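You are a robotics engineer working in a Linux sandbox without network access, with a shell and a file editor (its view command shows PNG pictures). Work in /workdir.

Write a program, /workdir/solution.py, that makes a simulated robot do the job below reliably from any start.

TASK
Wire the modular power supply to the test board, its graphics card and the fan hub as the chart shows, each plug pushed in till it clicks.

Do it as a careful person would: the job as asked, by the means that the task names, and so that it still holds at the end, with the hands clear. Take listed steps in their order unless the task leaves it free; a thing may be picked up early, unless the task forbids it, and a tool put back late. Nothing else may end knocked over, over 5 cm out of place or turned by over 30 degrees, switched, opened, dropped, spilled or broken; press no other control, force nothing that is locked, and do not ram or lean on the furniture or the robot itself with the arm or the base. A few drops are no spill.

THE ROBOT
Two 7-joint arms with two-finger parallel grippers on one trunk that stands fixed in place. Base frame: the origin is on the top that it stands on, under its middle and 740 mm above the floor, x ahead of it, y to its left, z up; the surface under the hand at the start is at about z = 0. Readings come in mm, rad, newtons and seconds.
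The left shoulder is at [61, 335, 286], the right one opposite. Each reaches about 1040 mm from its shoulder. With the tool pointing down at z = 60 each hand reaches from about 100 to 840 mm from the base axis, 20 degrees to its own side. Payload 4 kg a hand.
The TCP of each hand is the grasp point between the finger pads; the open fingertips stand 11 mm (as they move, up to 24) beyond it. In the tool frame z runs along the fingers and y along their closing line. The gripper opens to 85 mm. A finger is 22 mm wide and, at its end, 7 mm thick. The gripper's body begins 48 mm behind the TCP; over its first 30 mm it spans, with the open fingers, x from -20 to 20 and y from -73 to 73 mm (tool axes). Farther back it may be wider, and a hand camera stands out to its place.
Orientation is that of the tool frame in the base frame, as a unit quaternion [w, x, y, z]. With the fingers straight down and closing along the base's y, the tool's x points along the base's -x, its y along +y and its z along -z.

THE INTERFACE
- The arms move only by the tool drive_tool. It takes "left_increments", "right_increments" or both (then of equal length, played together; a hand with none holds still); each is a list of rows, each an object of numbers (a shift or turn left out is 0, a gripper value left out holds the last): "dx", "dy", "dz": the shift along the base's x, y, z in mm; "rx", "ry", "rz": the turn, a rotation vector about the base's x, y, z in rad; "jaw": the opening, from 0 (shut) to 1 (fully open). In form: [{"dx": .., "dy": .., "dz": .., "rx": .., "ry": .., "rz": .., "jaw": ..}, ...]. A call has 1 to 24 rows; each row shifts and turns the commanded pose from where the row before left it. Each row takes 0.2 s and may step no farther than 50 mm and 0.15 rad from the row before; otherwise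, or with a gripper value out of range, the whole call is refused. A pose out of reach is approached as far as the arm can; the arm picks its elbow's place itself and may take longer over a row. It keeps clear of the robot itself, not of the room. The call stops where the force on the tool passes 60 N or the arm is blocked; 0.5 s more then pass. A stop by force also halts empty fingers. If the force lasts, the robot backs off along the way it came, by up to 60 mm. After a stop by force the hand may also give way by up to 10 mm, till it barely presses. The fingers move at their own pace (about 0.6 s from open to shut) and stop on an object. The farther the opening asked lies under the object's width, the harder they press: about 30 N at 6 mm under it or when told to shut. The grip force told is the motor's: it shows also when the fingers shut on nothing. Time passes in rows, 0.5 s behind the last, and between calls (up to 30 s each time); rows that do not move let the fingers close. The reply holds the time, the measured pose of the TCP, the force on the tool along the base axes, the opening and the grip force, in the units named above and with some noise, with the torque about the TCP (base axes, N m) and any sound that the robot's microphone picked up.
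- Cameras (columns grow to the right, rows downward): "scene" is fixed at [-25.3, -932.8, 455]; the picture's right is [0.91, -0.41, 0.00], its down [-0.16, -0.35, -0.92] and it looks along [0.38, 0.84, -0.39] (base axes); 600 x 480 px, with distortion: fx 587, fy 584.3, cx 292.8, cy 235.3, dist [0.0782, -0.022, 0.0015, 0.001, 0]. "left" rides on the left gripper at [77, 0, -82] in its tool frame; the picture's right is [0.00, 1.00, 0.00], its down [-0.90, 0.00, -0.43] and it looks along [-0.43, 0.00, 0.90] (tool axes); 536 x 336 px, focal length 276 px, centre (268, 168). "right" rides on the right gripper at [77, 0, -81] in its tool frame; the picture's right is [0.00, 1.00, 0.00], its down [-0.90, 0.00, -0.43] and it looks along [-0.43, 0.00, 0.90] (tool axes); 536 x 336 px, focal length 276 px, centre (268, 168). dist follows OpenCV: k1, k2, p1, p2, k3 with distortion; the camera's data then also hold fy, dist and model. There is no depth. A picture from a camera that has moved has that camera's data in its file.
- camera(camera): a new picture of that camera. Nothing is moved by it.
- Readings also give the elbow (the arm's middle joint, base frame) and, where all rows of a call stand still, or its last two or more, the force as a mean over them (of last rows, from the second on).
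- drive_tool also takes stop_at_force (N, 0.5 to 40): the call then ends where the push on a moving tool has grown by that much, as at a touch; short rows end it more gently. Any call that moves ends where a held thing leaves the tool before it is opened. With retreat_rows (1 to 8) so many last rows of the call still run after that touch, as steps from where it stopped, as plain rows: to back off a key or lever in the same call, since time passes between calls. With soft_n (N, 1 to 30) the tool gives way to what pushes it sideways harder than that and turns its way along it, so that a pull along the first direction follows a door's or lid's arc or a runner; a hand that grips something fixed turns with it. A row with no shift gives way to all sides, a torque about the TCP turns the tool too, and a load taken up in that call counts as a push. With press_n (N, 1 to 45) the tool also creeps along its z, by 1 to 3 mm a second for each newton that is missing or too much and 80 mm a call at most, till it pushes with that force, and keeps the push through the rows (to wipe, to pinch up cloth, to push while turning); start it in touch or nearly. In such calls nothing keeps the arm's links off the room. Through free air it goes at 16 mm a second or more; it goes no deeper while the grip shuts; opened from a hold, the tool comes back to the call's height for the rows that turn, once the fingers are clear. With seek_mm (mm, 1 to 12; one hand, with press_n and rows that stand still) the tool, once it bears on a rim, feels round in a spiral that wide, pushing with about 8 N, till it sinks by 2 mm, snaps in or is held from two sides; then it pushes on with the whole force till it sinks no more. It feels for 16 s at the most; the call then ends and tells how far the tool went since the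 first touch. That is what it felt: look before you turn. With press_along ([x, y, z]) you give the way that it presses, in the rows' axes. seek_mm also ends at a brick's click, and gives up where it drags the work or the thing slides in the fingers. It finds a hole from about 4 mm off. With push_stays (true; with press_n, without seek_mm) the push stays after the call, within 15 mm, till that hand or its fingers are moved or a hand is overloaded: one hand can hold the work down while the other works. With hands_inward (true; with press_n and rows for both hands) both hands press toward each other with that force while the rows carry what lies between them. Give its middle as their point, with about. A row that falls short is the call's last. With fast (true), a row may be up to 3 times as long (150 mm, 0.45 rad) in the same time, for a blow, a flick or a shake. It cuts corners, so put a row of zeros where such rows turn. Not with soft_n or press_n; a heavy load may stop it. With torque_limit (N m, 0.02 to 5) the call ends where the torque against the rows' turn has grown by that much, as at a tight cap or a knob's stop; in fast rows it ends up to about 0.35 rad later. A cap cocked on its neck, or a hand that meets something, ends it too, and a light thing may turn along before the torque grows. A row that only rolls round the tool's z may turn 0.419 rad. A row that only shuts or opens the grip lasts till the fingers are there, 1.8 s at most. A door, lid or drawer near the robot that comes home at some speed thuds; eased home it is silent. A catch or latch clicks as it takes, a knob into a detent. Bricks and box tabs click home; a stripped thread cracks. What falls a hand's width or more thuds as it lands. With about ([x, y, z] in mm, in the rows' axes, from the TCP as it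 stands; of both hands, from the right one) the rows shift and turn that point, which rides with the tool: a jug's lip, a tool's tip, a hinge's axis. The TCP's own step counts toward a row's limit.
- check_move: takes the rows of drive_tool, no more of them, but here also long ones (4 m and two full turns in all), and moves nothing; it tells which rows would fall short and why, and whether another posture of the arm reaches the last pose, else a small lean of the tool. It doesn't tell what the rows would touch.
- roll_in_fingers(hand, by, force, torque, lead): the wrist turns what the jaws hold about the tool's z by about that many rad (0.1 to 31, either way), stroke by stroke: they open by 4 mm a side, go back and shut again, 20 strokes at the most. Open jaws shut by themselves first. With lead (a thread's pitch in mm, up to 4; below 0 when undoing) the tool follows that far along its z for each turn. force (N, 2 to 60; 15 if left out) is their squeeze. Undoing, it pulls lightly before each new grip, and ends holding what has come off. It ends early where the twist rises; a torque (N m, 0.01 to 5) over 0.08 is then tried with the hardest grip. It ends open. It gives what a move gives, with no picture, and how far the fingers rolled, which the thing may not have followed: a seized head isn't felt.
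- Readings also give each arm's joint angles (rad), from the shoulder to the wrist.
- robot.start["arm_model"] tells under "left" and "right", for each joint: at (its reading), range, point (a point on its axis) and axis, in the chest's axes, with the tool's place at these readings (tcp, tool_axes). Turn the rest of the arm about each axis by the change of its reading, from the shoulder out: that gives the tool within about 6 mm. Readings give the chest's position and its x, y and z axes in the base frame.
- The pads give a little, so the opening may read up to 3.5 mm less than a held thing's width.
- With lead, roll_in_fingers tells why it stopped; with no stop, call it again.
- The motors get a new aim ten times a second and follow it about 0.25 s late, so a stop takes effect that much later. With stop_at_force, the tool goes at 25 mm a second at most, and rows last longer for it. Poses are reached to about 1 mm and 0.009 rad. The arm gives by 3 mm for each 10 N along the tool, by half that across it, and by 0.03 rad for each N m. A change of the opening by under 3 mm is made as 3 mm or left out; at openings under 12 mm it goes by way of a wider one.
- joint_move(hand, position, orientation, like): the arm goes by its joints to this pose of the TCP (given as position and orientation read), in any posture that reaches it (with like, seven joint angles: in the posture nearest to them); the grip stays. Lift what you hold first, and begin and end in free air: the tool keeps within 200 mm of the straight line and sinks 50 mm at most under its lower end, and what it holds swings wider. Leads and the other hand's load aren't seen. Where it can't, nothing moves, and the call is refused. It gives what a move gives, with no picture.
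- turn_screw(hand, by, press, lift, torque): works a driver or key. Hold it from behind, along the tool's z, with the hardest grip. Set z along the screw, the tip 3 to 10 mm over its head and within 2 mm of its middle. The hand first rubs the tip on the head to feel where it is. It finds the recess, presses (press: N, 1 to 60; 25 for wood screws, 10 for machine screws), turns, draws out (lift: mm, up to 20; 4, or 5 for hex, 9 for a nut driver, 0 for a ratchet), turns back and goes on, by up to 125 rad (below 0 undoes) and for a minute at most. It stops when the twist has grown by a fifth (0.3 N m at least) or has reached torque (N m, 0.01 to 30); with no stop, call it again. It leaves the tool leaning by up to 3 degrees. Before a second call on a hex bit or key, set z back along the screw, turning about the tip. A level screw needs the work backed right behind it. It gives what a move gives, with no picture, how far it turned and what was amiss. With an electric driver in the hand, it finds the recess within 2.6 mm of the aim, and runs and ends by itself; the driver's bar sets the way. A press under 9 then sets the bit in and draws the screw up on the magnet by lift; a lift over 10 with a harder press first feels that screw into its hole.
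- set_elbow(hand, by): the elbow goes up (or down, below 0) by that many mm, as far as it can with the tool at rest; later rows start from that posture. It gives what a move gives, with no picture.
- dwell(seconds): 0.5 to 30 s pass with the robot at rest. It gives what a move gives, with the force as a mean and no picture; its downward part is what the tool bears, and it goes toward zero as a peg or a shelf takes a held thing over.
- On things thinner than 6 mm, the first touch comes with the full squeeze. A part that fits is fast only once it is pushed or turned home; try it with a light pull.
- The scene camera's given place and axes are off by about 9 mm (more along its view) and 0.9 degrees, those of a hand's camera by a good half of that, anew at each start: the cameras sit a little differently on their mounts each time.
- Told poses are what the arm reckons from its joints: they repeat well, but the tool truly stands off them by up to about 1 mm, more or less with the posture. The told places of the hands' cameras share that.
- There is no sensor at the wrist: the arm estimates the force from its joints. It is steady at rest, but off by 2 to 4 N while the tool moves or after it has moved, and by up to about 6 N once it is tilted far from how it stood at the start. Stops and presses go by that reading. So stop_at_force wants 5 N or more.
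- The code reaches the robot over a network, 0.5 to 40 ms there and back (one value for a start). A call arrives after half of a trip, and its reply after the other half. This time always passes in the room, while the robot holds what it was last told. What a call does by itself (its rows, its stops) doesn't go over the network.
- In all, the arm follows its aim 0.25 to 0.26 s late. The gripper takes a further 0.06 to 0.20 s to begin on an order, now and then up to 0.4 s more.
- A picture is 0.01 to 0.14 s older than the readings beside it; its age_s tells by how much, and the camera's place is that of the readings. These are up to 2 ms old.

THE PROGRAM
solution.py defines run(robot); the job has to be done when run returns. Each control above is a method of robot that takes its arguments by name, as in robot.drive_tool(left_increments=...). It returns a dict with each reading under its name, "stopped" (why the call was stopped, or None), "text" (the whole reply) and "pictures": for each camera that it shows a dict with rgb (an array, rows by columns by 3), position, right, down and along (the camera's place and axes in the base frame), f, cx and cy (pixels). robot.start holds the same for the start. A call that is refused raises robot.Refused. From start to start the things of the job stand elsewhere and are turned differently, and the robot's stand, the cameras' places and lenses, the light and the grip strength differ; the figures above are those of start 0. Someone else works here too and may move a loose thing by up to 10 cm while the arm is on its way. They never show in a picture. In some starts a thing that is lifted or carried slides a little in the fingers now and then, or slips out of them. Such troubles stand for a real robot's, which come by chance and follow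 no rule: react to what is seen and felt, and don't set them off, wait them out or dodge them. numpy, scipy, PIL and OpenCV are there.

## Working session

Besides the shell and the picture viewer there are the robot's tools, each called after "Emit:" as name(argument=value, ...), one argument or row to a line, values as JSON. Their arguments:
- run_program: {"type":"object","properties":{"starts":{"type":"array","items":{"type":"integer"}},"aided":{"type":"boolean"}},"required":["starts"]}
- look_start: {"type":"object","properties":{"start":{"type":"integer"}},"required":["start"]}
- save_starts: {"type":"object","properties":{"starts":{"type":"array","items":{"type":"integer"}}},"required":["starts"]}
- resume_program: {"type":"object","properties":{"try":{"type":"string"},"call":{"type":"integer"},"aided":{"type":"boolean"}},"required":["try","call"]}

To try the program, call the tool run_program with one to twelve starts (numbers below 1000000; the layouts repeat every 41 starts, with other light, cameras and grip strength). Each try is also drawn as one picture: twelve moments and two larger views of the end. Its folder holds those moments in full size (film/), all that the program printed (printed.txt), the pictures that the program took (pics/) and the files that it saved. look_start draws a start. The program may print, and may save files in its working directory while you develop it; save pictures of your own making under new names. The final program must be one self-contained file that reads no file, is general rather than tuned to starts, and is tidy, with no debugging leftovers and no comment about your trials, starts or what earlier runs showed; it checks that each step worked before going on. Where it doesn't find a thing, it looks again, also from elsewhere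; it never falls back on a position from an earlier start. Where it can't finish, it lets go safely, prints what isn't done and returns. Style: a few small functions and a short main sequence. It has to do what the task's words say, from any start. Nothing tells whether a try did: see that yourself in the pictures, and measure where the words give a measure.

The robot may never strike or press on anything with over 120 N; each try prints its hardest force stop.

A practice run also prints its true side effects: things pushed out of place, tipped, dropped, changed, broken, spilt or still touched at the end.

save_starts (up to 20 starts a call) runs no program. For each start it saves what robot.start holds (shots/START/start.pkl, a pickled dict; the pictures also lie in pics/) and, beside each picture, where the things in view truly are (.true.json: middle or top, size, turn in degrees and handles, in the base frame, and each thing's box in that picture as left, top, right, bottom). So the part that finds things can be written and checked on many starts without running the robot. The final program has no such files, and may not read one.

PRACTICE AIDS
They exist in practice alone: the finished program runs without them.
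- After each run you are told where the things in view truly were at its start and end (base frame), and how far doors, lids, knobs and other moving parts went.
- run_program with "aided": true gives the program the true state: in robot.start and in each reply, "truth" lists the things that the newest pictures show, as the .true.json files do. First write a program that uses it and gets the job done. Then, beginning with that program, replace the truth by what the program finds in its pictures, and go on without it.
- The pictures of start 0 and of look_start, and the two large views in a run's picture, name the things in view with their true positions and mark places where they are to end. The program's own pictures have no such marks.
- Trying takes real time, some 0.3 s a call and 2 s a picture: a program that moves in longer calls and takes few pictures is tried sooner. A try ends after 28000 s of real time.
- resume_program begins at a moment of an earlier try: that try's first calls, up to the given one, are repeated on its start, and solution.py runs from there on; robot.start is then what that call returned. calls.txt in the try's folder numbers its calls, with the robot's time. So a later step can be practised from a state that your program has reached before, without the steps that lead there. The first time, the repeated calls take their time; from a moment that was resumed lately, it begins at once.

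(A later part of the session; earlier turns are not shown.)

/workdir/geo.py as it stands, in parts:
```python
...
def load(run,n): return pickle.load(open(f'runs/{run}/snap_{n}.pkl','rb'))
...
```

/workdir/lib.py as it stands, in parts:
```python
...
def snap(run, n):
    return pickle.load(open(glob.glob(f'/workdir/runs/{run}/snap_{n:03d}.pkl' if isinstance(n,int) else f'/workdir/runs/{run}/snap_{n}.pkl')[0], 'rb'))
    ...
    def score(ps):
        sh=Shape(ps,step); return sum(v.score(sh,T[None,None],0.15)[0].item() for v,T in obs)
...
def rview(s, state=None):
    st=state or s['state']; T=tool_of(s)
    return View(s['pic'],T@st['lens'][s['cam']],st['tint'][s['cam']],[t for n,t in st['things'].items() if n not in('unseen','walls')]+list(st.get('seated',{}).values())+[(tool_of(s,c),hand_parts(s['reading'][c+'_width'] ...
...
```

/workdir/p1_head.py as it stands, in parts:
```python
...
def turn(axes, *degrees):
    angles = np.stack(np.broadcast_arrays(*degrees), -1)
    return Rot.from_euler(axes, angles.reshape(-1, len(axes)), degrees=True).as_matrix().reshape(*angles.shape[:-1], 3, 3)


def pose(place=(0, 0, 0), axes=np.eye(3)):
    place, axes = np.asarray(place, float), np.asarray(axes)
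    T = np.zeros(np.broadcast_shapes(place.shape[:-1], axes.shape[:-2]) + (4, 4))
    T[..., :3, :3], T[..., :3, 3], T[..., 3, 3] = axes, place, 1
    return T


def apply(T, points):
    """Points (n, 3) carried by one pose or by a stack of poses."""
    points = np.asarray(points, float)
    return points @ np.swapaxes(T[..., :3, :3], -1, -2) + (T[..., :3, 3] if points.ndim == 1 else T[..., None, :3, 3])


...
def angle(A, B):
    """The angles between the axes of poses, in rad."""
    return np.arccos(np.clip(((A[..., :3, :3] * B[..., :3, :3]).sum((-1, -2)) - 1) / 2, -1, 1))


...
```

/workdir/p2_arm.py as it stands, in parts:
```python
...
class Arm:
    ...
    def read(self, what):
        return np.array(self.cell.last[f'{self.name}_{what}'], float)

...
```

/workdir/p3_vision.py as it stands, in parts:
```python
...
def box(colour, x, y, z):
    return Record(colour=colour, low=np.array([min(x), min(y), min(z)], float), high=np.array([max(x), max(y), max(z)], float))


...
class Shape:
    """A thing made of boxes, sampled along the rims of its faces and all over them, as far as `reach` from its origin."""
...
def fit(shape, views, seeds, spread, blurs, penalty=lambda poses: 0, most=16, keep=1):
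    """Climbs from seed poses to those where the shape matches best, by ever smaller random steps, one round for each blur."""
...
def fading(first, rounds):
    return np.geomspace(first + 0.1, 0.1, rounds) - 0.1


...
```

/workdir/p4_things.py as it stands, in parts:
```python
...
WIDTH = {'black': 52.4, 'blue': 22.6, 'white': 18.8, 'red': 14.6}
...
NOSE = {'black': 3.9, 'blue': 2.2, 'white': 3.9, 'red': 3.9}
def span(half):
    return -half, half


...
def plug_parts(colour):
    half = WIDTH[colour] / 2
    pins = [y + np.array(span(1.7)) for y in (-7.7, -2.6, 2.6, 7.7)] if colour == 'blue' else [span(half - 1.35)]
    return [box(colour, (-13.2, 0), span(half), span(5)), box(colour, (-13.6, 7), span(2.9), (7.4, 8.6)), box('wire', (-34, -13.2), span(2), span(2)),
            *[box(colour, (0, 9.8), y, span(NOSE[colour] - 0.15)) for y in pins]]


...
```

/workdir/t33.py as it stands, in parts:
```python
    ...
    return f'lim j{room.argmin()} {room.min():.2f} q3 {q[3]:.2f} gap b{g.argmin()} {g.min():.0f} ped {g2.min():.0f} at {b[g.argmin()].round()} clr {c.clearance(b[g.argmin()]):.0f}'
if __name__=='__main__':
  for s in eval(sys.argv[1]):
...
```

View /workdir/v/a.png

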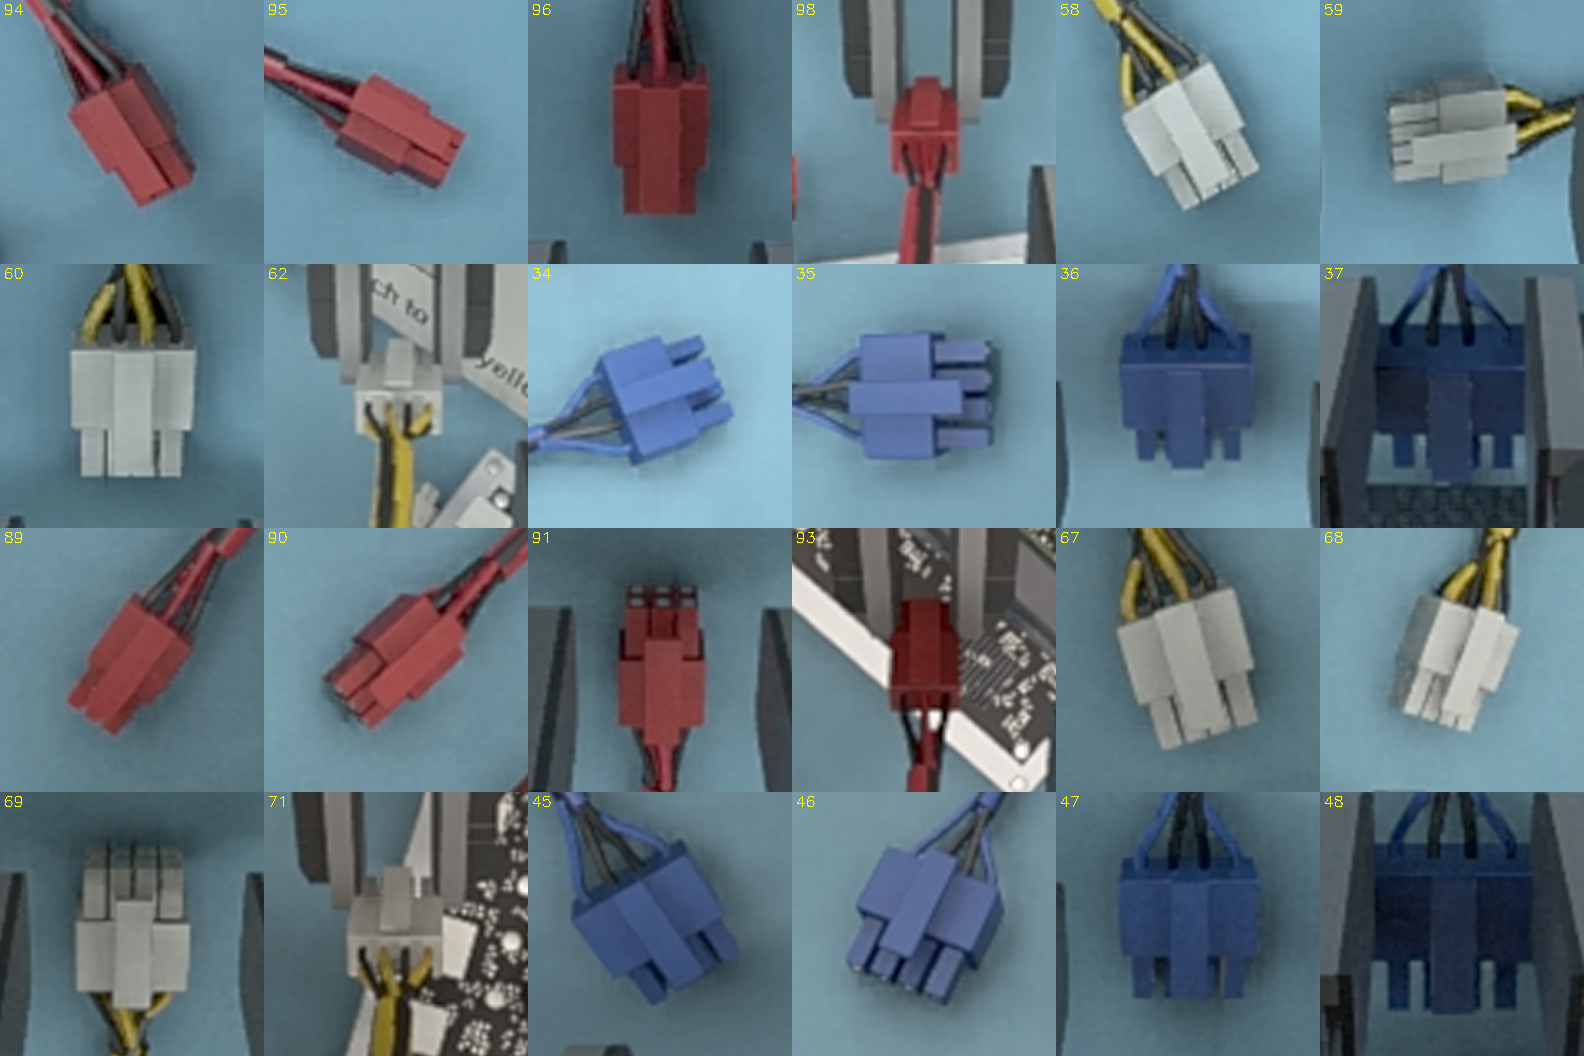

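```bash
cd /workdir; cat > t49.py <<'E'
# dataset of close plug fits with truth
exec(open('/workdir/lib.py').read())
D=[]
for f in sorted(glob.glob('runs/02[34]_start*/notes.pkl'))+sorted(glob.glob('runs/019_start*/notes.pkl')):
    run=f.split('/')[1]; N=pickle.load(open(f,'rb'))
    for i,k in enumerate(N):
        if k[1]!='plug': continue
        sp=[q for q in N[:i] if q[1]=='spot']
        if not sp: continue
        ns=list(range(sp[-1][0]+1,k[0]+1))
        ts={}
        for n in ns:
            for t in snap(run,n)['truth'] or []:
                if t['name'].startswith(k[2]) and 'plug' in t['name']: ts[tuple(t['centre'])]=t
        if not ts: continue
        P=k[3]; c=apply(P,[-8.8,0,1.8]); t=min(ts.values(),key=lambda t:norm(c-t['centre']))
        d=norm(c-t['centre'])
        if d>14: continue
        yy=np.degrees(np.arctan2(P[1,1],P[0,1]))-90
        dy=(yy-(t['yaw']+90)+180)%360-180
        ypr=Rot.from_matrix(P[:3,:3]).as_euler('ZYX',degrees=True).round()
        D.append(dict(run=run,ns=ns,colour=k[2],P=P,t=t))
        if abs(dy)>12 or abs(ypr[2])>25 or d>3: print(len(D)-1,run,ns,k[2],P[:3,3].round(),ypr,'d',round(d,1),'dy',round(dy),'tilt',t['tilt'])
pickle.dump(D,open('ds49.pkl','wb')); print(len(D))
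E
python3 t49.py
```

```text
8 023_start10 [28, 29] black [ 306. -224.   26.] [-30.  10.  90.] d 2.1 dy -1 tilt 81
9 023_start10 [38, 39, 40, 41] black [429. -98.  29.] [ 6.  4. 44.] d 7.3 dy 3 tilt 91
11 023_start10 [60, 61] black [ 306. -223.   26.] [-30.   9.  90.] d 2.7 dy -1 tilt 81
16 023_start12 [39, 40] black [ 320. -208.   29.] [ -1. -14.   0.] d 7.2 dy -1 tilt 95
17 023_start12 [43, 44] black [ 311. -338.   26.] [14.  9. 94.] d 0.9 dy -6 tilt 80
18 023_start12 [43, 44] black [ 312. -338.   10.] [114.  86. 173.] d 13.5 dy 37 tilt 80
19 023_start12 [75, 76] black [ 320. -208.   27.] [  1. -21.   1.] d 7.9 dy 1 tilt 95
38 024_start0 [70, 71] white [387. 148.  13.] [69. 33. 60.] d 0.6 dy -3 tilt 58
42 024_start0 [106, 107] red [286. 151.  10.] [  85.   18. -125.] d 0.7 dy -3 tilt 73
43 024_start0 [113, 114] red [288. 174.  10.] [  92.   25. -131.] d 1.1 dy -2 tilt 66
44 024_start0 [121, 122] red [298. 183.   8.] [91. 19. 11.] d 0.7 dy -179 tilt 71
45 024_start0 [129, 130, 131, 132] red [ 333. -169.    9.] [-51.  14.  52.] d 5.9 dy 168 tilt 90
46 024_start0 [133, 134, 135, 136] red [ 332. -167.    9.] [-20.  11. -55.] d 6.7 dy -127 tilt 90
47 024_start0 [141, 142] red [ 334. -169.    7.] [-48.  19.   6.] d 5.0 dy -173 tilt 90
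48 024_start0 [145, 146, 147, 148] red [ 333. -170.    9.] [-49.  16.  64.] d 6.8 dy 159 tilt 90
49 024_start0 [155, 156] red [252. -39. 137.] [  90.  -13. -134.] d 11.7 dy 103 tilt 2
54 024_start10 [47, 48] black [345. -82.  19.] [-112.   15.   33.] d 2.3 dy -1 tilt 77
55 024_start10 [47, 48] black [350. -82.  35.] [-38. -31. -94.] d 9.9 dy -15 tilt 77
56 024_start10 [47, 48] black [364. -81.  12.] [-34.   5. -16.] d 12.5 dy 89 tilt 77
57 024_start10 [54, 55] black [346. -81.  18.] [-113.   14.   33.] d 2.1 dy -1 tilt 78
58 024_start10 [54, 55] black [349. -79.  35.] [-109.  -17. -174.] d 10.7 dy -166 tilt 78
60 024_start10 [77, 78] black [ 416. -106.   29.] [178.  23.   0.] d 6.1 dy 177 tilt 94
61 024_start10 [79, 80, 81, 82] black [ 418. -105.   28.] [ -1. -13.   4.] d 9.6 dy -1 tilt 94
62 024_start10 [79, 80, 81, 82] black [ 428. -101.   47.] [ 10. -13. 137.] d 13.0 dy 179 tilt 94
63 024_start10 [125, 126, 127, 128] black [ 418. -105.   30.] [-1. -7.  2.] d 9.5 dy -1 tilt 94
75 024_start10 [208, 209] red [286. 190.  10.] [ 85.  23. -79.] d 1.5 dy 12 tilt 68
85 024_start12 [78, 79] white [352. 179.  10.] [ 55.   7. -38.] d 0.8 dy -2 tilt 83
86 024_start12 [85, 86] white [314. 239.  10.] [ 74.  -2. -39.] d 1.4 dy 0 tilt 92
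87 024_start12 [93, 94] white [362. 247.  11.] [ 62.  -4. -66.] d 1.2 dy 4 tilt 95
88 024_start12 [100, 101] white [359. 254.  11.] [ 68.  -3. -79.] d 1.1 dy 9 tilt 95
91 024_start12 [126, 127] red [273. 144.   9.] [ 77.  17. -90.] d 1.1 dy 0 tilt 72
110 024_start17 [34, 35] black [ 380. -125.    7.] [-70.  11.  -2.] d 11.2 dy 6 tilt 80
112 024_start17 [49, 50, 51, 52] black [329. -63.  30.] [90. 17. 64.] d 5.2 dy -4 tilt 74
114 024_start17 [63, 64] black [327. -63.  27.] [100.  21.  72.] d 2.4 dy -10 tilt 74
115 024_start17 [67, 68, 69, 70] black [330. -63.  25.] [89. 16. 61.] d 1.1 dy 0 tilt 74
116 024_start17 [67, 68, 69, 70] black [332. -65.  22.] [87. 21. 42.] d 3.1 dy 5 tilt 74
117 024_start17 [88, 89] black [331. -63.  25.] [90. 17. 61.] d 1.4 dy 0 tilt 74
118 024_start17 [90, 91, 92, 93] black [330. -63.  25.] [90. 16. 61.] d 1.1 dy 0 tilt 74
119 024_start17 [90, 91, 92, 93] black [ 416. -108.   29.] [178.  13.   2.] d 5.8 dy 178 tilt 93
120 024_start17 [98, 99, 100, 101] black [329. -63.  34.] [  91.   11. -112.] d 8.1 dy -178 tilt 74
121 024_start17 [98, 99, 100, 101] black [337. -70.  13.] [34. 66. 13.] d 7.6 dy -40 tilt 74
122 024_start17 [110, 111, 112, 113] black [331. -63.  25.] [89. 16. 61.] d 1.1 dy 0 tilt 74
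123 024_start17 [119, 120] black [ 304. -211.   24.] [-30.  16.  53.] d 1.1 dy 0 tilt 74
129 024_start17 [168, 169] white [348. 276.  12.] [ 60.  25. -84.] d 0.6 dy 0 tilt 61
130 024_start17 [180, 181] white [370. 324.  13.] [ 63.   1. -35.] d 1.5 dy 0 tilt 90
131 024_start17 [202, 203] white [ 396. -156.   12.] [-44.  19. 108.] d 1.3 dy 2 tilt 71
132 024_start17 [230, 231] white [ 396. -156.   12.] [-44.  19. 108.] d 1.4 dy 2 tilt 71
135 024_start17 [261, 262, 263, 264] red [444. 210.  10.] [ 61.  28. -84.] d 0.9 dy 1 tilt 62
140 024_start20 [43, 44] black [ 414. -107.   29.] [177.   9.  -2.] d 4.1 dy 179 tilt 91
141 024_start20 [53, 54, 55, 56, 57, 58] black [239. -72.  16.] [ 95.  13. -25.] d 12.6 dy -172 tilt 89
142 024_start20 [61, 62, 63, 64] black [ 417. -107.   29.] [-2. -7.  4.] d 10.0 dy 1 tilt 94
143 024_start20 [73, 74, 75, 76] black [ 420. -106.   29.] [  0. -19.   4.] d 7.6 dy 4 tilt 94
144 024_start20 [77, 78] black [237. -70.  12.] [ 98.  15. 166.] d 6.6 dy 10 tilt 89
145 024_start20 [95, 96] black [238. -72.   6.] [92.  2. -1.] d 2.7 dy 180 tilt 89
146 024_start20 [97, 98] black [240. -73.   9.] [  91.    1. -179.] d 0.8 dy -1 tilt 89
153 024_start20 [168, 169] white [ 390. -157.   12.] [-54.  22. 124.] d 0.9 dy 2 tilt 68
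154 024_start20 [182, 183, 184, 185] white [273.  33.  40.] [-76.  46.  91.] d 1.7 dy -2 tilt 43
155 024_start20 [182, 183, 184, 185] white [274.  34.  29.] [-81.  38.  85.] d 10.6 dy 3 tilt 43
156 024_start20 [188, 189] white [271.  32.  38.] [-82.  45.  85.] d 2.3 dy 0 tilt 43
157 024_start20 [206, 207] white [272.  33.  38.] [-79.  45.  92.] d 1.9 dy -6 tilt 43
160 024_start20 [232, 233] red [273. 190.  10.] [ 89.  20. -73.] d 2.9 dy 1 tilt 72
161 024_start20 [234, 235] red [272. 188.  10.] [ 91.  20. -72.] d 3.7 dy 2 tilt 72
162 024_start20 [245, 246] red [320. 259.   7.] [ 92.   8. -89.] d 1.6 dy -3 tilt 82
172 024_start21 [66, 67] blue [ 358. -352.   17.] [ -32.   -6. -140.] d 8.9 dy -177 tilt 90
173 024_start21 [66, 67] blue [ 325. -445.    8.] [-53.   0.   0.] d 5.0 dy -1 tilt 90
177 024_start21 [100, 101] white [249. 231.  11.] [ 144.    0. -125.] d 0.7 dy -1 tilt 90
178 024_start21 [112, 113] white [202. 203.  11.] [129.  -5. -76.] d 0.6 dy -4 tilt 94
181 024_start21 [138, 139] red [305. 151.  10.] [ 59.  28. -90.] d 0.9 dy 2 tilt 60
182 024_start21 [145, 146] red [233. 201.   9.] [ 75.  12. 102.] d 2.5 dy 135 tilt 77
183 024_start21 [147, 148] red [234. 201.   8.] [ 74.  12. -90.] d 0.4 dy 1 tilt 77
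184 024_start21 [159, 160] red [125. 182.   8.] [128.   7. -80.] d 0.5 dy 4 tilt 83
192 024_start25 [55, 56] blue [ 379. -567.   11.] [ -47.   -8. -179.] d 0.5 dy 1 tilt 97
193 024_start25 [55, 56] blue [ 380. -566.   14.] [-48.  -6. 180.] d 5.2 dy 0 tilt 97
198 024_start25 [102, 103] white [198. 177.  10.] [ -3.  -0. 100.] d 3.2 dy 180 tilt 90
200 024_start25 [114, 115] white [196.  83.  12.] [15. 31. 93.] d 1.3 dy 0 tilt 60
201 024_start25 [120, 121, 122, 123] white [185. 115.  10.] [ 45.   8. -44.] d 3.2 dy 178 tilt 80
204 024_start25 [159, 160] red [315. 100.  10.] [ 53.  28. -91.] d 0.9 dy 3 tilt 61
205 024_start25 [166, 167] red [203. 144.   9.] [ 91.  19. -89.] d 0.4 dy -1 tilt 70
206 024_start25 [183, 184] red [ 174. -326.    9.] [-70.  16. -84.] d 0.5 dy 5 tilt 75
207 024_start25 [190, 191] red [ 174. -323.    9.] [-68.  16. -86.] d 0.3 dy 8 tilt 76
220 024_start3 [101, 102] red [172. 158.   9.] [114.  16. -82.] d 0.5 dy 2 tilt 74
221 024_start3 [101, 102] red [169. 158.  18.] [113.  26. 100.] d 10.7 dy -174 tilt 74
222 024_start3 [103, 104] red [173. 158.   8.] [114.  14. -83.] d 0.5 dy 3 tilt 74
223 024_start3 [103, 104] red [173. 158.   9.] [113.  18. -83.] d 1.3 dy 6 tilt 74
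224 024_start3 [107, 108, 109, 110] red [172. 159.   9.] [114.  14. -83.] d 0.2 dy 2 tilt 74
225 024_start3 [126, 127] red [ 371. -130.   71.] [-8. -6. 90.] d 0.8 dy -7 tilt 96
226 024_start3 [126, 127] red [ 372. -126.   58.] [-3.  1. 55.] d 10.5 dy -94 tilt 96
227 024_start3 [169, 170] red [ 371. -129.   70.] [-5. -2. 90.] d 0.9 dy -19 tilt 96
242 024_start37 [101, 102] red [223. 192.  10.] [  94.   23. -131.] d 1.1 dy -2 tilt 68
243 024_start37 [108, 109] red [290. 236.   6.] [88. 16. -2.] d 0.9 dy -178 tilt 74
244 024_start37 [118, 119, 120, 121] red [ 330. -132.    9.] [-35.   5.  61.] d 3.7 dy 177 tilt 83
245 024_start37 [127, 128] red [ 328. -134.   11.] [-33.   9.  90.] d 7.2 dy 98 tilt 84
253 024_start38 [61, 62, 63, 64] white [384. 294.  10.] [-28.  -6. 178.] d 0.9 dy 1 tilt 95
254 024_start38 [61, 62, 63, 64] white [330. 246.   9.] [-79.   0. 180.] d 0.6 dy -1 tilt 90
255 024_start38 [75, 76] white [341. 284.  10.] [132.   5.  48.] d 1.8 dy -1 tilt 86
256 024_start38 [98, 99] white [ 380. -128.   44.] [-8.  9. 27.] d 4.1 dy -179 tilt 79
257 024_start38 [108, 109, 110, 111] white [ 373. -121.   13.] [  36.   42. -135.] d 0.8 dy 1 tilt 45
259 024_start38 [148, 149] red [465. 299.  15.] [ 16. -16.  97.] d 6.8 dy 108 tilt 90
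260 024_start38 [156, 157] red [397. 137.  11.] [64. 35. 89.] d 0.9 dy 1 tilt 54
261 024_start38 [156, 157] red [398. 132.  25.] [46. -3. 95.] d 11.4 dy -142 tilt 54
262 024_start38 [158, 159] red [397. 137.  11.] [64. 35. 89.] d 0.8 dy 1 tilt 54
263 024_start38 [158, 159] red [397. 137.  11.] [ 67.  38. 104.] d 1.5 dy -21 tilt 54
264 024_start38 [162, 163, 164, 165] red [397. 137.  11.] [64. 35. 88.] d 1.1 dy 2 tilt 54
265 024_start38 [162, 163, 164, 165] red [397. 137.  10.] [65. 32. 89.] d 1.0 dy 2 tilt 54
266 024_start38 [180, 181] red [397. 137.  11.] [64. 35. 88.] d 0.7 dy 2 tilt 54
267 024_start38 [187, 188] red [397. 137.  11.] [64. 35. 88.] d 1.0 dy 2 tilt 54
268 024_start38 [194, 195] red [397. 137.  11.] [64. 35. 88.] d 0.9 dy 2 tilt 54
275 024_start9 [50, 51] black [125. -17. 114.] [-178.  -18.   91.] d 7.1 dy 133 tilt 68
276 024_start9 [52, 53] black [ 320. -157.   31.] [ 0. -8.  1.] d 8.2 dy 1 tilt 90
277 024_start9 [52, 53] black [ 329. -174.   41.] [ -20.  -27. -103.] d 13.8 dy -137 tilt 90
278 024_start9 [64, 65, 66, 67, 68, 69] black [126. -13. 100.] [172.  24.  54.] d 0.6 dy -1 tilt 68
279 024_start9 [78, 79] black [123. -16. 106.] [170.  22.  56.] d 6.2 dy -2 tilt 68
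285 024_start9 [125, 126] white [251. 142.  13.] [102.  34.  62.] d 0.8 dy -1 tilt 55
286 024_start9 [142, 143] white [322. -70.  30.] [ 10. -12. 171.] d 0.8 dy 1 tilt 103
287 024_start9 [144, 145] white [322. -70.  30.] [ 10. -13. 170.] d 1.2 dy 1 tilt 103
288 024_start9 [144, 145] white [322. -71.  28.] [ 13. -11. 158.] d 3.3 dy 1 tilt 103
289 024_start9 [150, 151, 152, 153] white [322. -69.  29.] [ 10. -11. 171.] d 0.9 dy 1 tilt 103
290 024_start9 [178, 179] white [323. -69.  28.] [ 10. -11. 172.] d 1.4 dy 2 tilt 101
291 024_start9 [198, 199, 200, 201] white [323. -70.  28.] [  9.  -9. 172.] d 1.2 dy 1 tilt 101
292 024_start9 [206, 207] white [323. -70.  28.] [ 11. -11. 171.] d 2.0 dy 2 tilt 101
295 024_start9 [232, 233] red [281. 199.   8.] [ 76.  10. -81.] d 0.9 dy 2 tilt 80
296 024_start9 [265, 266] red [ 398. -125.   96.] [-32.  -9. -51.] d 1.8 dy 79 tilt 104
297 024_start9 [293, 294] red [ 399. -126.   96.] [-31. -13. -90.] d 0.5 dy 0 tilt 104
313 019_start10 [194, 195, 196, 197] red [306. 244.   8.] [ 75.  20. -82.] d 3.1 dy 67 tilt 71
314 019_start10 [214, 215, 216, 217] red [375. 174.  20.] [ 32.  38. -98.] d 0.3 dy 0 tilt 52
318 019_start17 [44, 45] black [ 315. -221.   27.] [-20.   8.  75.] d 1.3 dy -1 tilt 82
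319 019_start17 [51, 52] black [ 323. -210.   27.] [-12.   7.  82.] d 1.0 dy -4 tilt 83
320 019_start17 [51, 52] black [ 312. -212.   11.] [-49.  86.  51.] d 10.1 dy -51 tilt 83
321 019_start17 [77, 78] black [ 323. -210.   26.] [-11.   7. -98.] d 2.5 dy 178 tilt 83
322 019_start17 [77, 78] black [ 321. -213.   17.] [-27.  15.  32.] d 7.4 dy 12 tilt 83
326 019_start17 [121, 122, 123, 124] blue [ 270. -206.   15.] [-11.   4. -63.] d 4.7 dy 45 tilt 62
328 019_start17 [129, 130] blue [ 263. -201.   15.] [169.   5. -41.] d 10.0 dy -137 tilt 62
329 019_start17 [131, 132] blue [ 427. -182.   39.] [-0. -5. -3.] d 8.0 dy -1 tilt 89
330 019_start17 [135, 136] blue [ 273. -205.   14.] [-14.  -1. -62.] d 3.5 dy 33 tilt 62
331 019_start17 [137, 138] blue [ 426. -181.   38.] [ 1. -3. -2.] d 7.8 dy 1 tilt 89
332 019_start17 [141, 142] blue [ 265. -202.   13.] [-11.  14. -62.] d 5.9 dy 62 tilt 67
333 019_start17 [143, 144] blue [ 260. -201.   15.] [173.   3.  58.] d 7.1 dy -144 tilt 63
334 019_start17 [147, 148] blue [ 270. -205.   16.] [-14.  -3. -61.] d 3.2 dy 30 tilt 64
335 019_start17 [149, 150, 151, 152] blue [ 260. -200.   14.] [172.   4. -43.] d 7.0 dy -136 tilt 63
336 019_start17 [149, 150, 151, 152] blue [ 262. -199.   24.] [169.   3. -26.] d 13.9 dy -141 tilt 63
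337 019_start17 [157, 158] blue [ 427. -182.   38.] [ 0. -6. -2.] d 7.5 dy 0 tilt 90
338 019_start17 [159, 160] blue [ 261. -201.   16.] [173.   6.  57.] d 7.7 dy -147 tilt 62
340 019_start17 [167, 168] blue [ 421. -186.   36.] [-2. -9. 41.] d 8.3 dy 6 tilt 90
341 019_start17 [171, 172] blue [ 263. -200.   13.] [172.   2. -47.] d 9.7 dy -137 tilt 62
342 019_start17 [173, 174, 175, 176] blue [ 262. -201.   14.] [170.   6. -41.] d 9.3 dy -136 tilt 62
343 019_start17 [179, 180] blue [ 258. -201.   18.] [167.   6.  58.] d 7.4 dy -153 tilt 62
344 019_start17 [181, 182] blue [ 259. -201.   15.] [170.  10.  60.] d 6.3 dy -158 tilt 63
345 019_start17 [185, 186] blue [ 268. -202.   14.] [-12.  14.  40.] d 5.2 dy 26 tilt 63
347 019_start17 [187, 188, 189, 190] blue [ 273. -202.   11.] [-9. 21. 61.] d 4.3 dy 7 tilt 63
350 019_start17 [219, 220] white [387. 293.  11.] [105.  10. -53.] d 0.7 dy 1 tilt 81
351 019_start17 [219, 220] white [385. 294.  21.] [106. -20.  -4.] d 7.0 dy -12 tilt 81
352 019_start17 [250, 251] white [388. 294.  10.] [105.   8. -48.] d 1.2 dy -1 tilt 81
353 019_start17 [250, 251] white [386. 293.  20.] [111.  -8.  33.] d 7.0 dy 1 tilt 81
356 019_start17 [348, 349] red [379. 208.  14.] [  86.   40. -131.] d 1.3 dy -1 tilt 51
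357 019_start17 [357, 358] red [181. 214.   8.] [107.   9. -92.] d 0.4 dy 12 tilt 81
369 019_start3 [122, 123] blue [ 275. -308.   14.] [-83.  -5. -63.] d 0.5 dy 2 tilt 97
370 019_start3 [129, 130] blue [ 276. -308.   13.] [-83.  -3. -59.] d 0.8 dy 4 tilt 96
374 019_start3 [174, 175] white [344. 316.  11.] [ 43.   6. -47.] d 1.4 dy 2 tilt 87
377 019_start3 [334, 335] red [268. 238.  10.] [  94.   29. -125.] d 2.0 dy -4 tilt 63
378 019_start3 [341, 342] red [334. 304.  10.] [ 82.  20. 131.] d 1.4 dy 1 tilt 71
399 019_start9 [238, 239] red [289. 127.  13.] [79. 32. -8.] d 2.9 dy -119 tilt 53
400 019_start9 [246, 247] red [331. 193.   9.] [ 65.   4. 106.] d 0.8 dy 5 tilt 87
401 019_start9 [273, 274, 275, 276] red [ 289. -249.   29.] [ -63.   12. -158.] d 0.5 dy 0 tilt 79
402
```

```bash
cd /workdir; cat > t50.py <<'E'
exec(open('/workdir/lib.py').read())
D=pickle.load(open('ds49.pkl','rb'))
def parts2(colour,g=0.35,rows=True,latch=(7.4,8.6)):
    half=WIDTH[colour]/2; n={'black':12,'white':4,'red':3,'blue':4}[colour]; pitch=5.1 if colour=='blue' else 4.2
    ys=[(k-(n-1)/2)*pitch+np.array(span(1.7 if colour=='blue' else 2.1-g)) for k in range(n)]
    zs=[span(NOSE[colour]-.15)] if colour=='blue' or not rows else [(g,3.75),(-3.75,-g)]
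    return [box(colour,(-13.2,0),span(half),span(5)),box(colour,(-13.6,7),span(2.9),latch),box('wire',(-34,-13.2),span(2),span(2)),*[box(colour,(0,9.8),y,z) for y in ys for z in zs]]
def cases():
    seen=set()
    for i,d in enumerate(D):
        P,t=d['P'],d['t']; c=apply(P,[-8.8,0,1.8]); dy=(np.degrees(np.arctan2(P[1,1],P[0,1]))-90-(t['yaw']+90)+180)%360-180
        ypr=Rot.from_matrix(P[:3,:3]).as_euler('ZYX',degrees=True)
        if norm(c-t['centre'])>4.2 or 13<abs(dy)<165 or d['colour']=='black': continue
        if abs(dy)<13 and abs(ypr[2])<25 and i%5: continue
        if abs(dy)>90: P=P@pose(axes=turn('x',180))
        yield i,d,P
if __name__=='__main__':
    var={'old':lambda c:plug_parts(c),'cols':lambda c:parts2(c,rows=False),'pins':lambda c:parts2(c)}
    S={(k,c):Shape(f(c),2) for k,f in var.items() for c in WIDTH}; R=[]
    for i,d,P in cases():
        views=[rview(snap(d['run'],n)) for n in d['ns'][-2:]]; row={}
        for k in var:
            sh=S[k,d['colour']]; out=[]
            for roll in (0,90,180,270):
                Q=fit(sh,views,[P@pose(axes=turn('x',roll))]*2,[1,1,1,3,3,3],fading(0.8,10),keep=1)[0][0]
                out.append([*sum(v.score(sh,Q[None,None],0) for v in views).ravel(),np.degrees(angle(Q,P))])
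            row[k]=np.array(out)
        R.append((i,row))
    pickle.dump(R,open('r50.pkl','wb'))
E
time python3 t50.py; cat > t51.py <<'E'
import pickle,numpy as np
np.set_printoptions(suppress=True,precision=1,linewidth=200)
R=pickle.load(open('r50.pkl','rb')); print(len(R))
for k in R[0][1]:
    for beta in (0,.1,.2,.3):
        for cw in (.15,.3):
            m=[]
            for i,row in R:
                o=row[k]; w=o[:,0]-beta*o[:,2]+cw*o[:,1]; good=o[:,4]<30
                m.append((w[good].max() if good.any() else -99)-w[~good].max())
            m=np.array(m); o=np.argsort(m)[:7]; print(k,beta,cw,(m<0).sum(),(m<5).sum(),np.median(m).round(),[(R[j][0],round(m[j])) for j in o])
E
python3 t51.py
```

```text
105
old 0 0.15 7 9 36.0 [(198, -146), (256, -11), (244, -10), (401, -4), (201, -4), (243, -3), (44, -3)]
old 0 0.3 4 7 46.0 [(198, -168), (256, -10), (244, -8), (243, -1), (401, 2), (44, 2), (201, 5)]
old 0.1 0.15 1 3 37.0 [(198, -139), (244, 1), (256, 1), (201, 7), (243, 9), (157, 9), (44, 11)]
old 0.1 0.3 1 3 45.0 [(198, -161), (256, 2), (244, 3), (243, 11), (157, 12), (44, 15), (201, 16)]
old 0.2 0.15 1 1 37.0 [(198, -132), (257, 9), (157, 11), (244, 12), (256, 13), (285, 14), (75, 15)]
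old 0.2 0.3 1 1 45.0 [(198, -154), (244, 14), (157, 14), (256, 14), (257, 17), (75, 21), (285, 23)]
old 0.3 0.15 1 2 38.0 [(198, -125), (390, 1), (257, 8), (255, 9), (285, 9), (157, 12), (129, 15)]
old 0.3 0.3 1 1 44.0 [(198, -147), (390, 7), (255, 12), (157, 15), (257, 16), (244, 18), (150, 19)]
cols 0 0.15 4 7 38.0 [(198, -114), (256, -16), (244, -10), (401, -6), (44, 2), (201, 3), (75, 3)]
cols 0 0.3 4 4 45.0 [(198, -139), (256, -19), (244, -7), (401, 0), (44, 7), (75, 9), (157, 9)]
cols 0.1 0.15 3 4 37.0 [(198, -113), (256, -9), (244, -1), (401, 1), (75, 7), (201, 8), (157, 8)]
cols 0.1 0.3 2 3 44.0 [(198, -138), (256, -11), (244, 2), (401, 12), (157, 12), (44, 13), (75, 13)]
cols 0.2 0.15 2 2 35.0 [(198, -112), (256, -1), (244, 7), (401, 9), (257, 11), (157, 11), (75, 11)]
cols 0.2 0.3 2 2 44.0 [(198, -137), (256, -3), (244, 6), (157, 15), (75, 17), (257, 18), (44, 19)]
cols 0.3 0.15 2 2 37.0 [(198, -111), (390, -4), (256, 7), (244, 7), (257, 9), (285, 14), (129, 14)]
cols 0.3 0.3 1 3 45.0 [(198, -136), (390, 2), (256, 4), (244, 6), (257, 16), (157, 18), (225, 18)]
pins 0 0.15 4 5 37.0 [(198, -90), (256, -13), (244, -8), (401, -2), (201, 2), (44, 6), (75, 8)]
pins 0 0.3 3 3 46.0 [(198, -107), (256, -16), (244, -6), (401, 6), (44, 9), (287, 12), (201, 13)]
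pins 0.1 0.15 3 4 36.0 [(198, -88), (256, -7), (244, 0), (401, 5), (201, 7), (44, 10), (75, 10)]
pins 0.1 0.3 2 3 43.0 [(198, -104), (256, -9), (244, 2), (44, 13), (75, 16), (401, 17), (201, 17)]
pins 0.2 0.15 2 2 36.0 [(198, -85), (256, 0), (244, 7), (401, 9), (257, 11), (201, 12), (75, 13)]
pins 0.2 0.3 2 2 44.0 [(198, -102), (256, -3), (244, 9), (44, 17), (75, 19), (257, 19), (154, 20)]
pins 0.3 0.15 2 2 37.0 [(198, -83), (390, -4), (256, 6), (257, 11), (285, 13), (401, 14), (244, 15)]
pins 0.3 0.3 1 3 45.0 [(198, -100), (390, 2), (256, 3), (225, 16), (154, 16), (162, 16), (244, 16)]
real	2m42.836s
user	2m36.234s
sys	0m4.128s
```

```bash
cd /workdir; cat t11.py t38.py t33.py; cat t45.py
```

```text
from lib import *
def fake(s):
    c=Cell.__new__(Cell); c.last=dict(s['reading']); st=s['state']; th=st['things']
    if 'seated' in st: c.things,c.seated,c.keep_out=dict(th),dict(st['seated']),list(st['keep_out'])
    else:
        c.things={k:v for k,v in th.items() if isinstance(k,str) and k!='walls'}; c.seated={k:v for k,v in th.items() if isinstance(k,tuple)}; c.keep_out=[th['walls']]
        if len(c.seated)>=2: c.keep_out.append((th['power supply'][0],BLACK_LOOP))
    c.last['pictures']={n:dict(position=[0,0,0],right=[1,0,0],down=[0,1,0],along=[0,0,1]) for n in ('left','right')}
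    c.left,c.right=c.arms=Arm(c,'left'),Arm(c,'right')
    for a in c.arms:
        a.lens=st['lens'][a.name]; a.tint=st['tint'][a.name]
        a.rest=st['rest'][a.name] if 'rest' in st else np.array([.8,-.3,.5,2,.1,1.4,2.7] if a.side>0 else [-1.4,.6,-2.3,2,.4,1.6,2.2])
    for a in c.arms:
        if 1: a.rest=min([a.plan([pose([250,y*a.side,400],turn('ZY',0,180))]) for y in ((430,400) if a.side>0 else (580,550))],key=lambda w:w[0])[1][0]
    return c
def fakejob(c,colour,fixture):
    j=Record(colour=colour,fixture=fixture,tried=[],attempts=1,vain_searches=0,since=0,home=np.array([330.,-300 if colour in('black','blue') else 300,0])); j.socket=c.socket(j)
    j.anchor=next((T for (_,k),(T,_) in c.seated.items() if k==colour),None); j.takes=socket_grips(c,j); return j
from t11 import *
import io,contextlib
def cases(run):
    L=open(f'runs/{run}/log.txt').read().split('\n'); N=[k for k in pickle.load(open(f'runs/{run}/notes.pkl','rb')) if k[1]=='plug']; job=None
    for l in L:
        if l.startswith('    #') and ' snap ' in l: last=int(l.split()[2])
        if l.startswith(' JOB'): job=l.split()
        if l.startswith(' pick') or 'no hand can' in l:
            Ps=[k[3] for k in N if k[0]==last]
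            if Ps: yield job,last,Ps
def setup(run,job,last):
    c=fake(snap(run,last)); j=fakejob(c,job[1],' '.join(job[2:4])); return c,j,[rview(snap(run,n)) for n in (last-1,last)]
if __name__=='__main__':
  for run in sys.argv[2:]:
    for job,last,Ps in cases(run):
        if not ' '.join(job[1:]).startswith(sys.argv[1]): continue
        c,j,vs=setup(run,job,last); t=time.time(); buf=io.StringIO()
        try:
            with contextlib.redirect_stdout(buf): o=plan_pick(c,j,Ps,vs)
            print(run,job[1:],last,'->',o.use,o.arm.name,o.grip.kind,o.grip.lean,'cost',round(o.cost),round(o.effort),round(o.total),six(o.plug).round(),f'{time.time()-t:.0f}s',flush=True)
            if o.use=='table': print(buf.getvalue())
        except Trouble as e: print(run,job,e)
from t31 import *
def why(c,a,q,others):
    b=a.forward(q)[1][0]; room=np.minimum(q-LIMITS[:,0],LIMITS[:,1]-q); g=a.room(b,others)-RADII
    g2=a.from_pedestal(b[5:])-RADII[5:]
    return f'lim j{room.argmin()} {room.min():.2f} q3 {q[3]:.2f} gap b{g.argmin()} {g.min():.0f} ped {g2.min():.0f} at {b[g.argmin()].round()} clr {c.clearance(b[g.argmin()]):.0f}'
if __name__=='__main__':
  for s in eval(sys.argv[1]):
    c,th=world(s); j=fakejob(c,'black','test board'); B=c.things['power supply'][0]; print(s,B[:2,3], [(g.lean,round(g.cost,1)) for g in j.takes[::2]])
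    for g in j.takes:
        if g.lean not in (50,60,70,90): continue
        eye=apply(g.pose,[77.,0,-82]); v=np.degrees(np.arctan2(-eye[0],eye[2]))
        out=f'  lean {g.lean} v{v:.0f}'
        for a in c.arms:
            e,ch=a.plan([j.socket@g.pose],None,[a.other.rest]); out+=f' | {a.name[0]} {e:.0f} '+why(c,a,ch[0],a.other.rest)
        print(out)
    for xy in ((-140,-90),(-140,-150),(-190,-150),(-90,-170),(-140,-210)):
        out=f'  at {xy}'
        for h in (0,-20,-40,-60,-80,-100):
            P=B@pose([*xy,5.3],turn('z',h)); best=(999,'')
            for g in best_grips(c,GRIPS['black','body'],P,j.socket):
                for a in c.arms:
                    tool=P@g.pose
                    if a.roughly(tool[None])[0]<BLOCKED and g.lean<=60:
                        e,ch=a.plan([raised(tool,60),tool]+between(*approach(c,P,j.socket)@g.pose),None,[a.other.rest])
                        best=min(best,(round(e),a.name[0]+str(g.lean)))
            out+=f' {h}:{best[0]}{best[1]}'
        print(out,flush=True)
from t44 import *
import inspect
src=open('p7_plan.py').read(); src=src[src.index('def plan_handover'):src.index('def clutter')]
src=src.replace("            if costs[k] + cost + more < best.cost:","            R.append((round(costs[k]),round(cost),round(more),job.takes[which[k]].lean))\n            if costs[k] + cost + more < best.cost:").replace("        if costs[k] + cost < best.cost:","        if cost>=BLOCKED: R.append((round(costs[k]),'G'))\n        if cost<BLOCKED:")
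lib.R=R=[]; exec(src,lib.__dict__)
run='023_start25'
for job,last,Ps in cases(run):
    if not ' '.join(job[1:]).startswith('black test board 0'): continue
    c,j,vs=setup(run,job,last)
    for a in c.arms: put(c,a,a.rest)
    print([(t.lean,round(t.cost),round(t.efforts[c.left])) for t in j.takes])
    P=pose([222,-385,5.3],turn('z',-45))
    o=sorted([o for o in pick_options(c,j,P,vs) if o.use in('handover',) and o.arm is c.right],key=lambda o:o.cost+o.effort)[1]
    for rep in range(2):
        R.clear(); p=lib.plan_handover(j,o.arm,o.grip,o.held,o.postures[1],60); print(p.cost,str(R).replace(' ',''))
```

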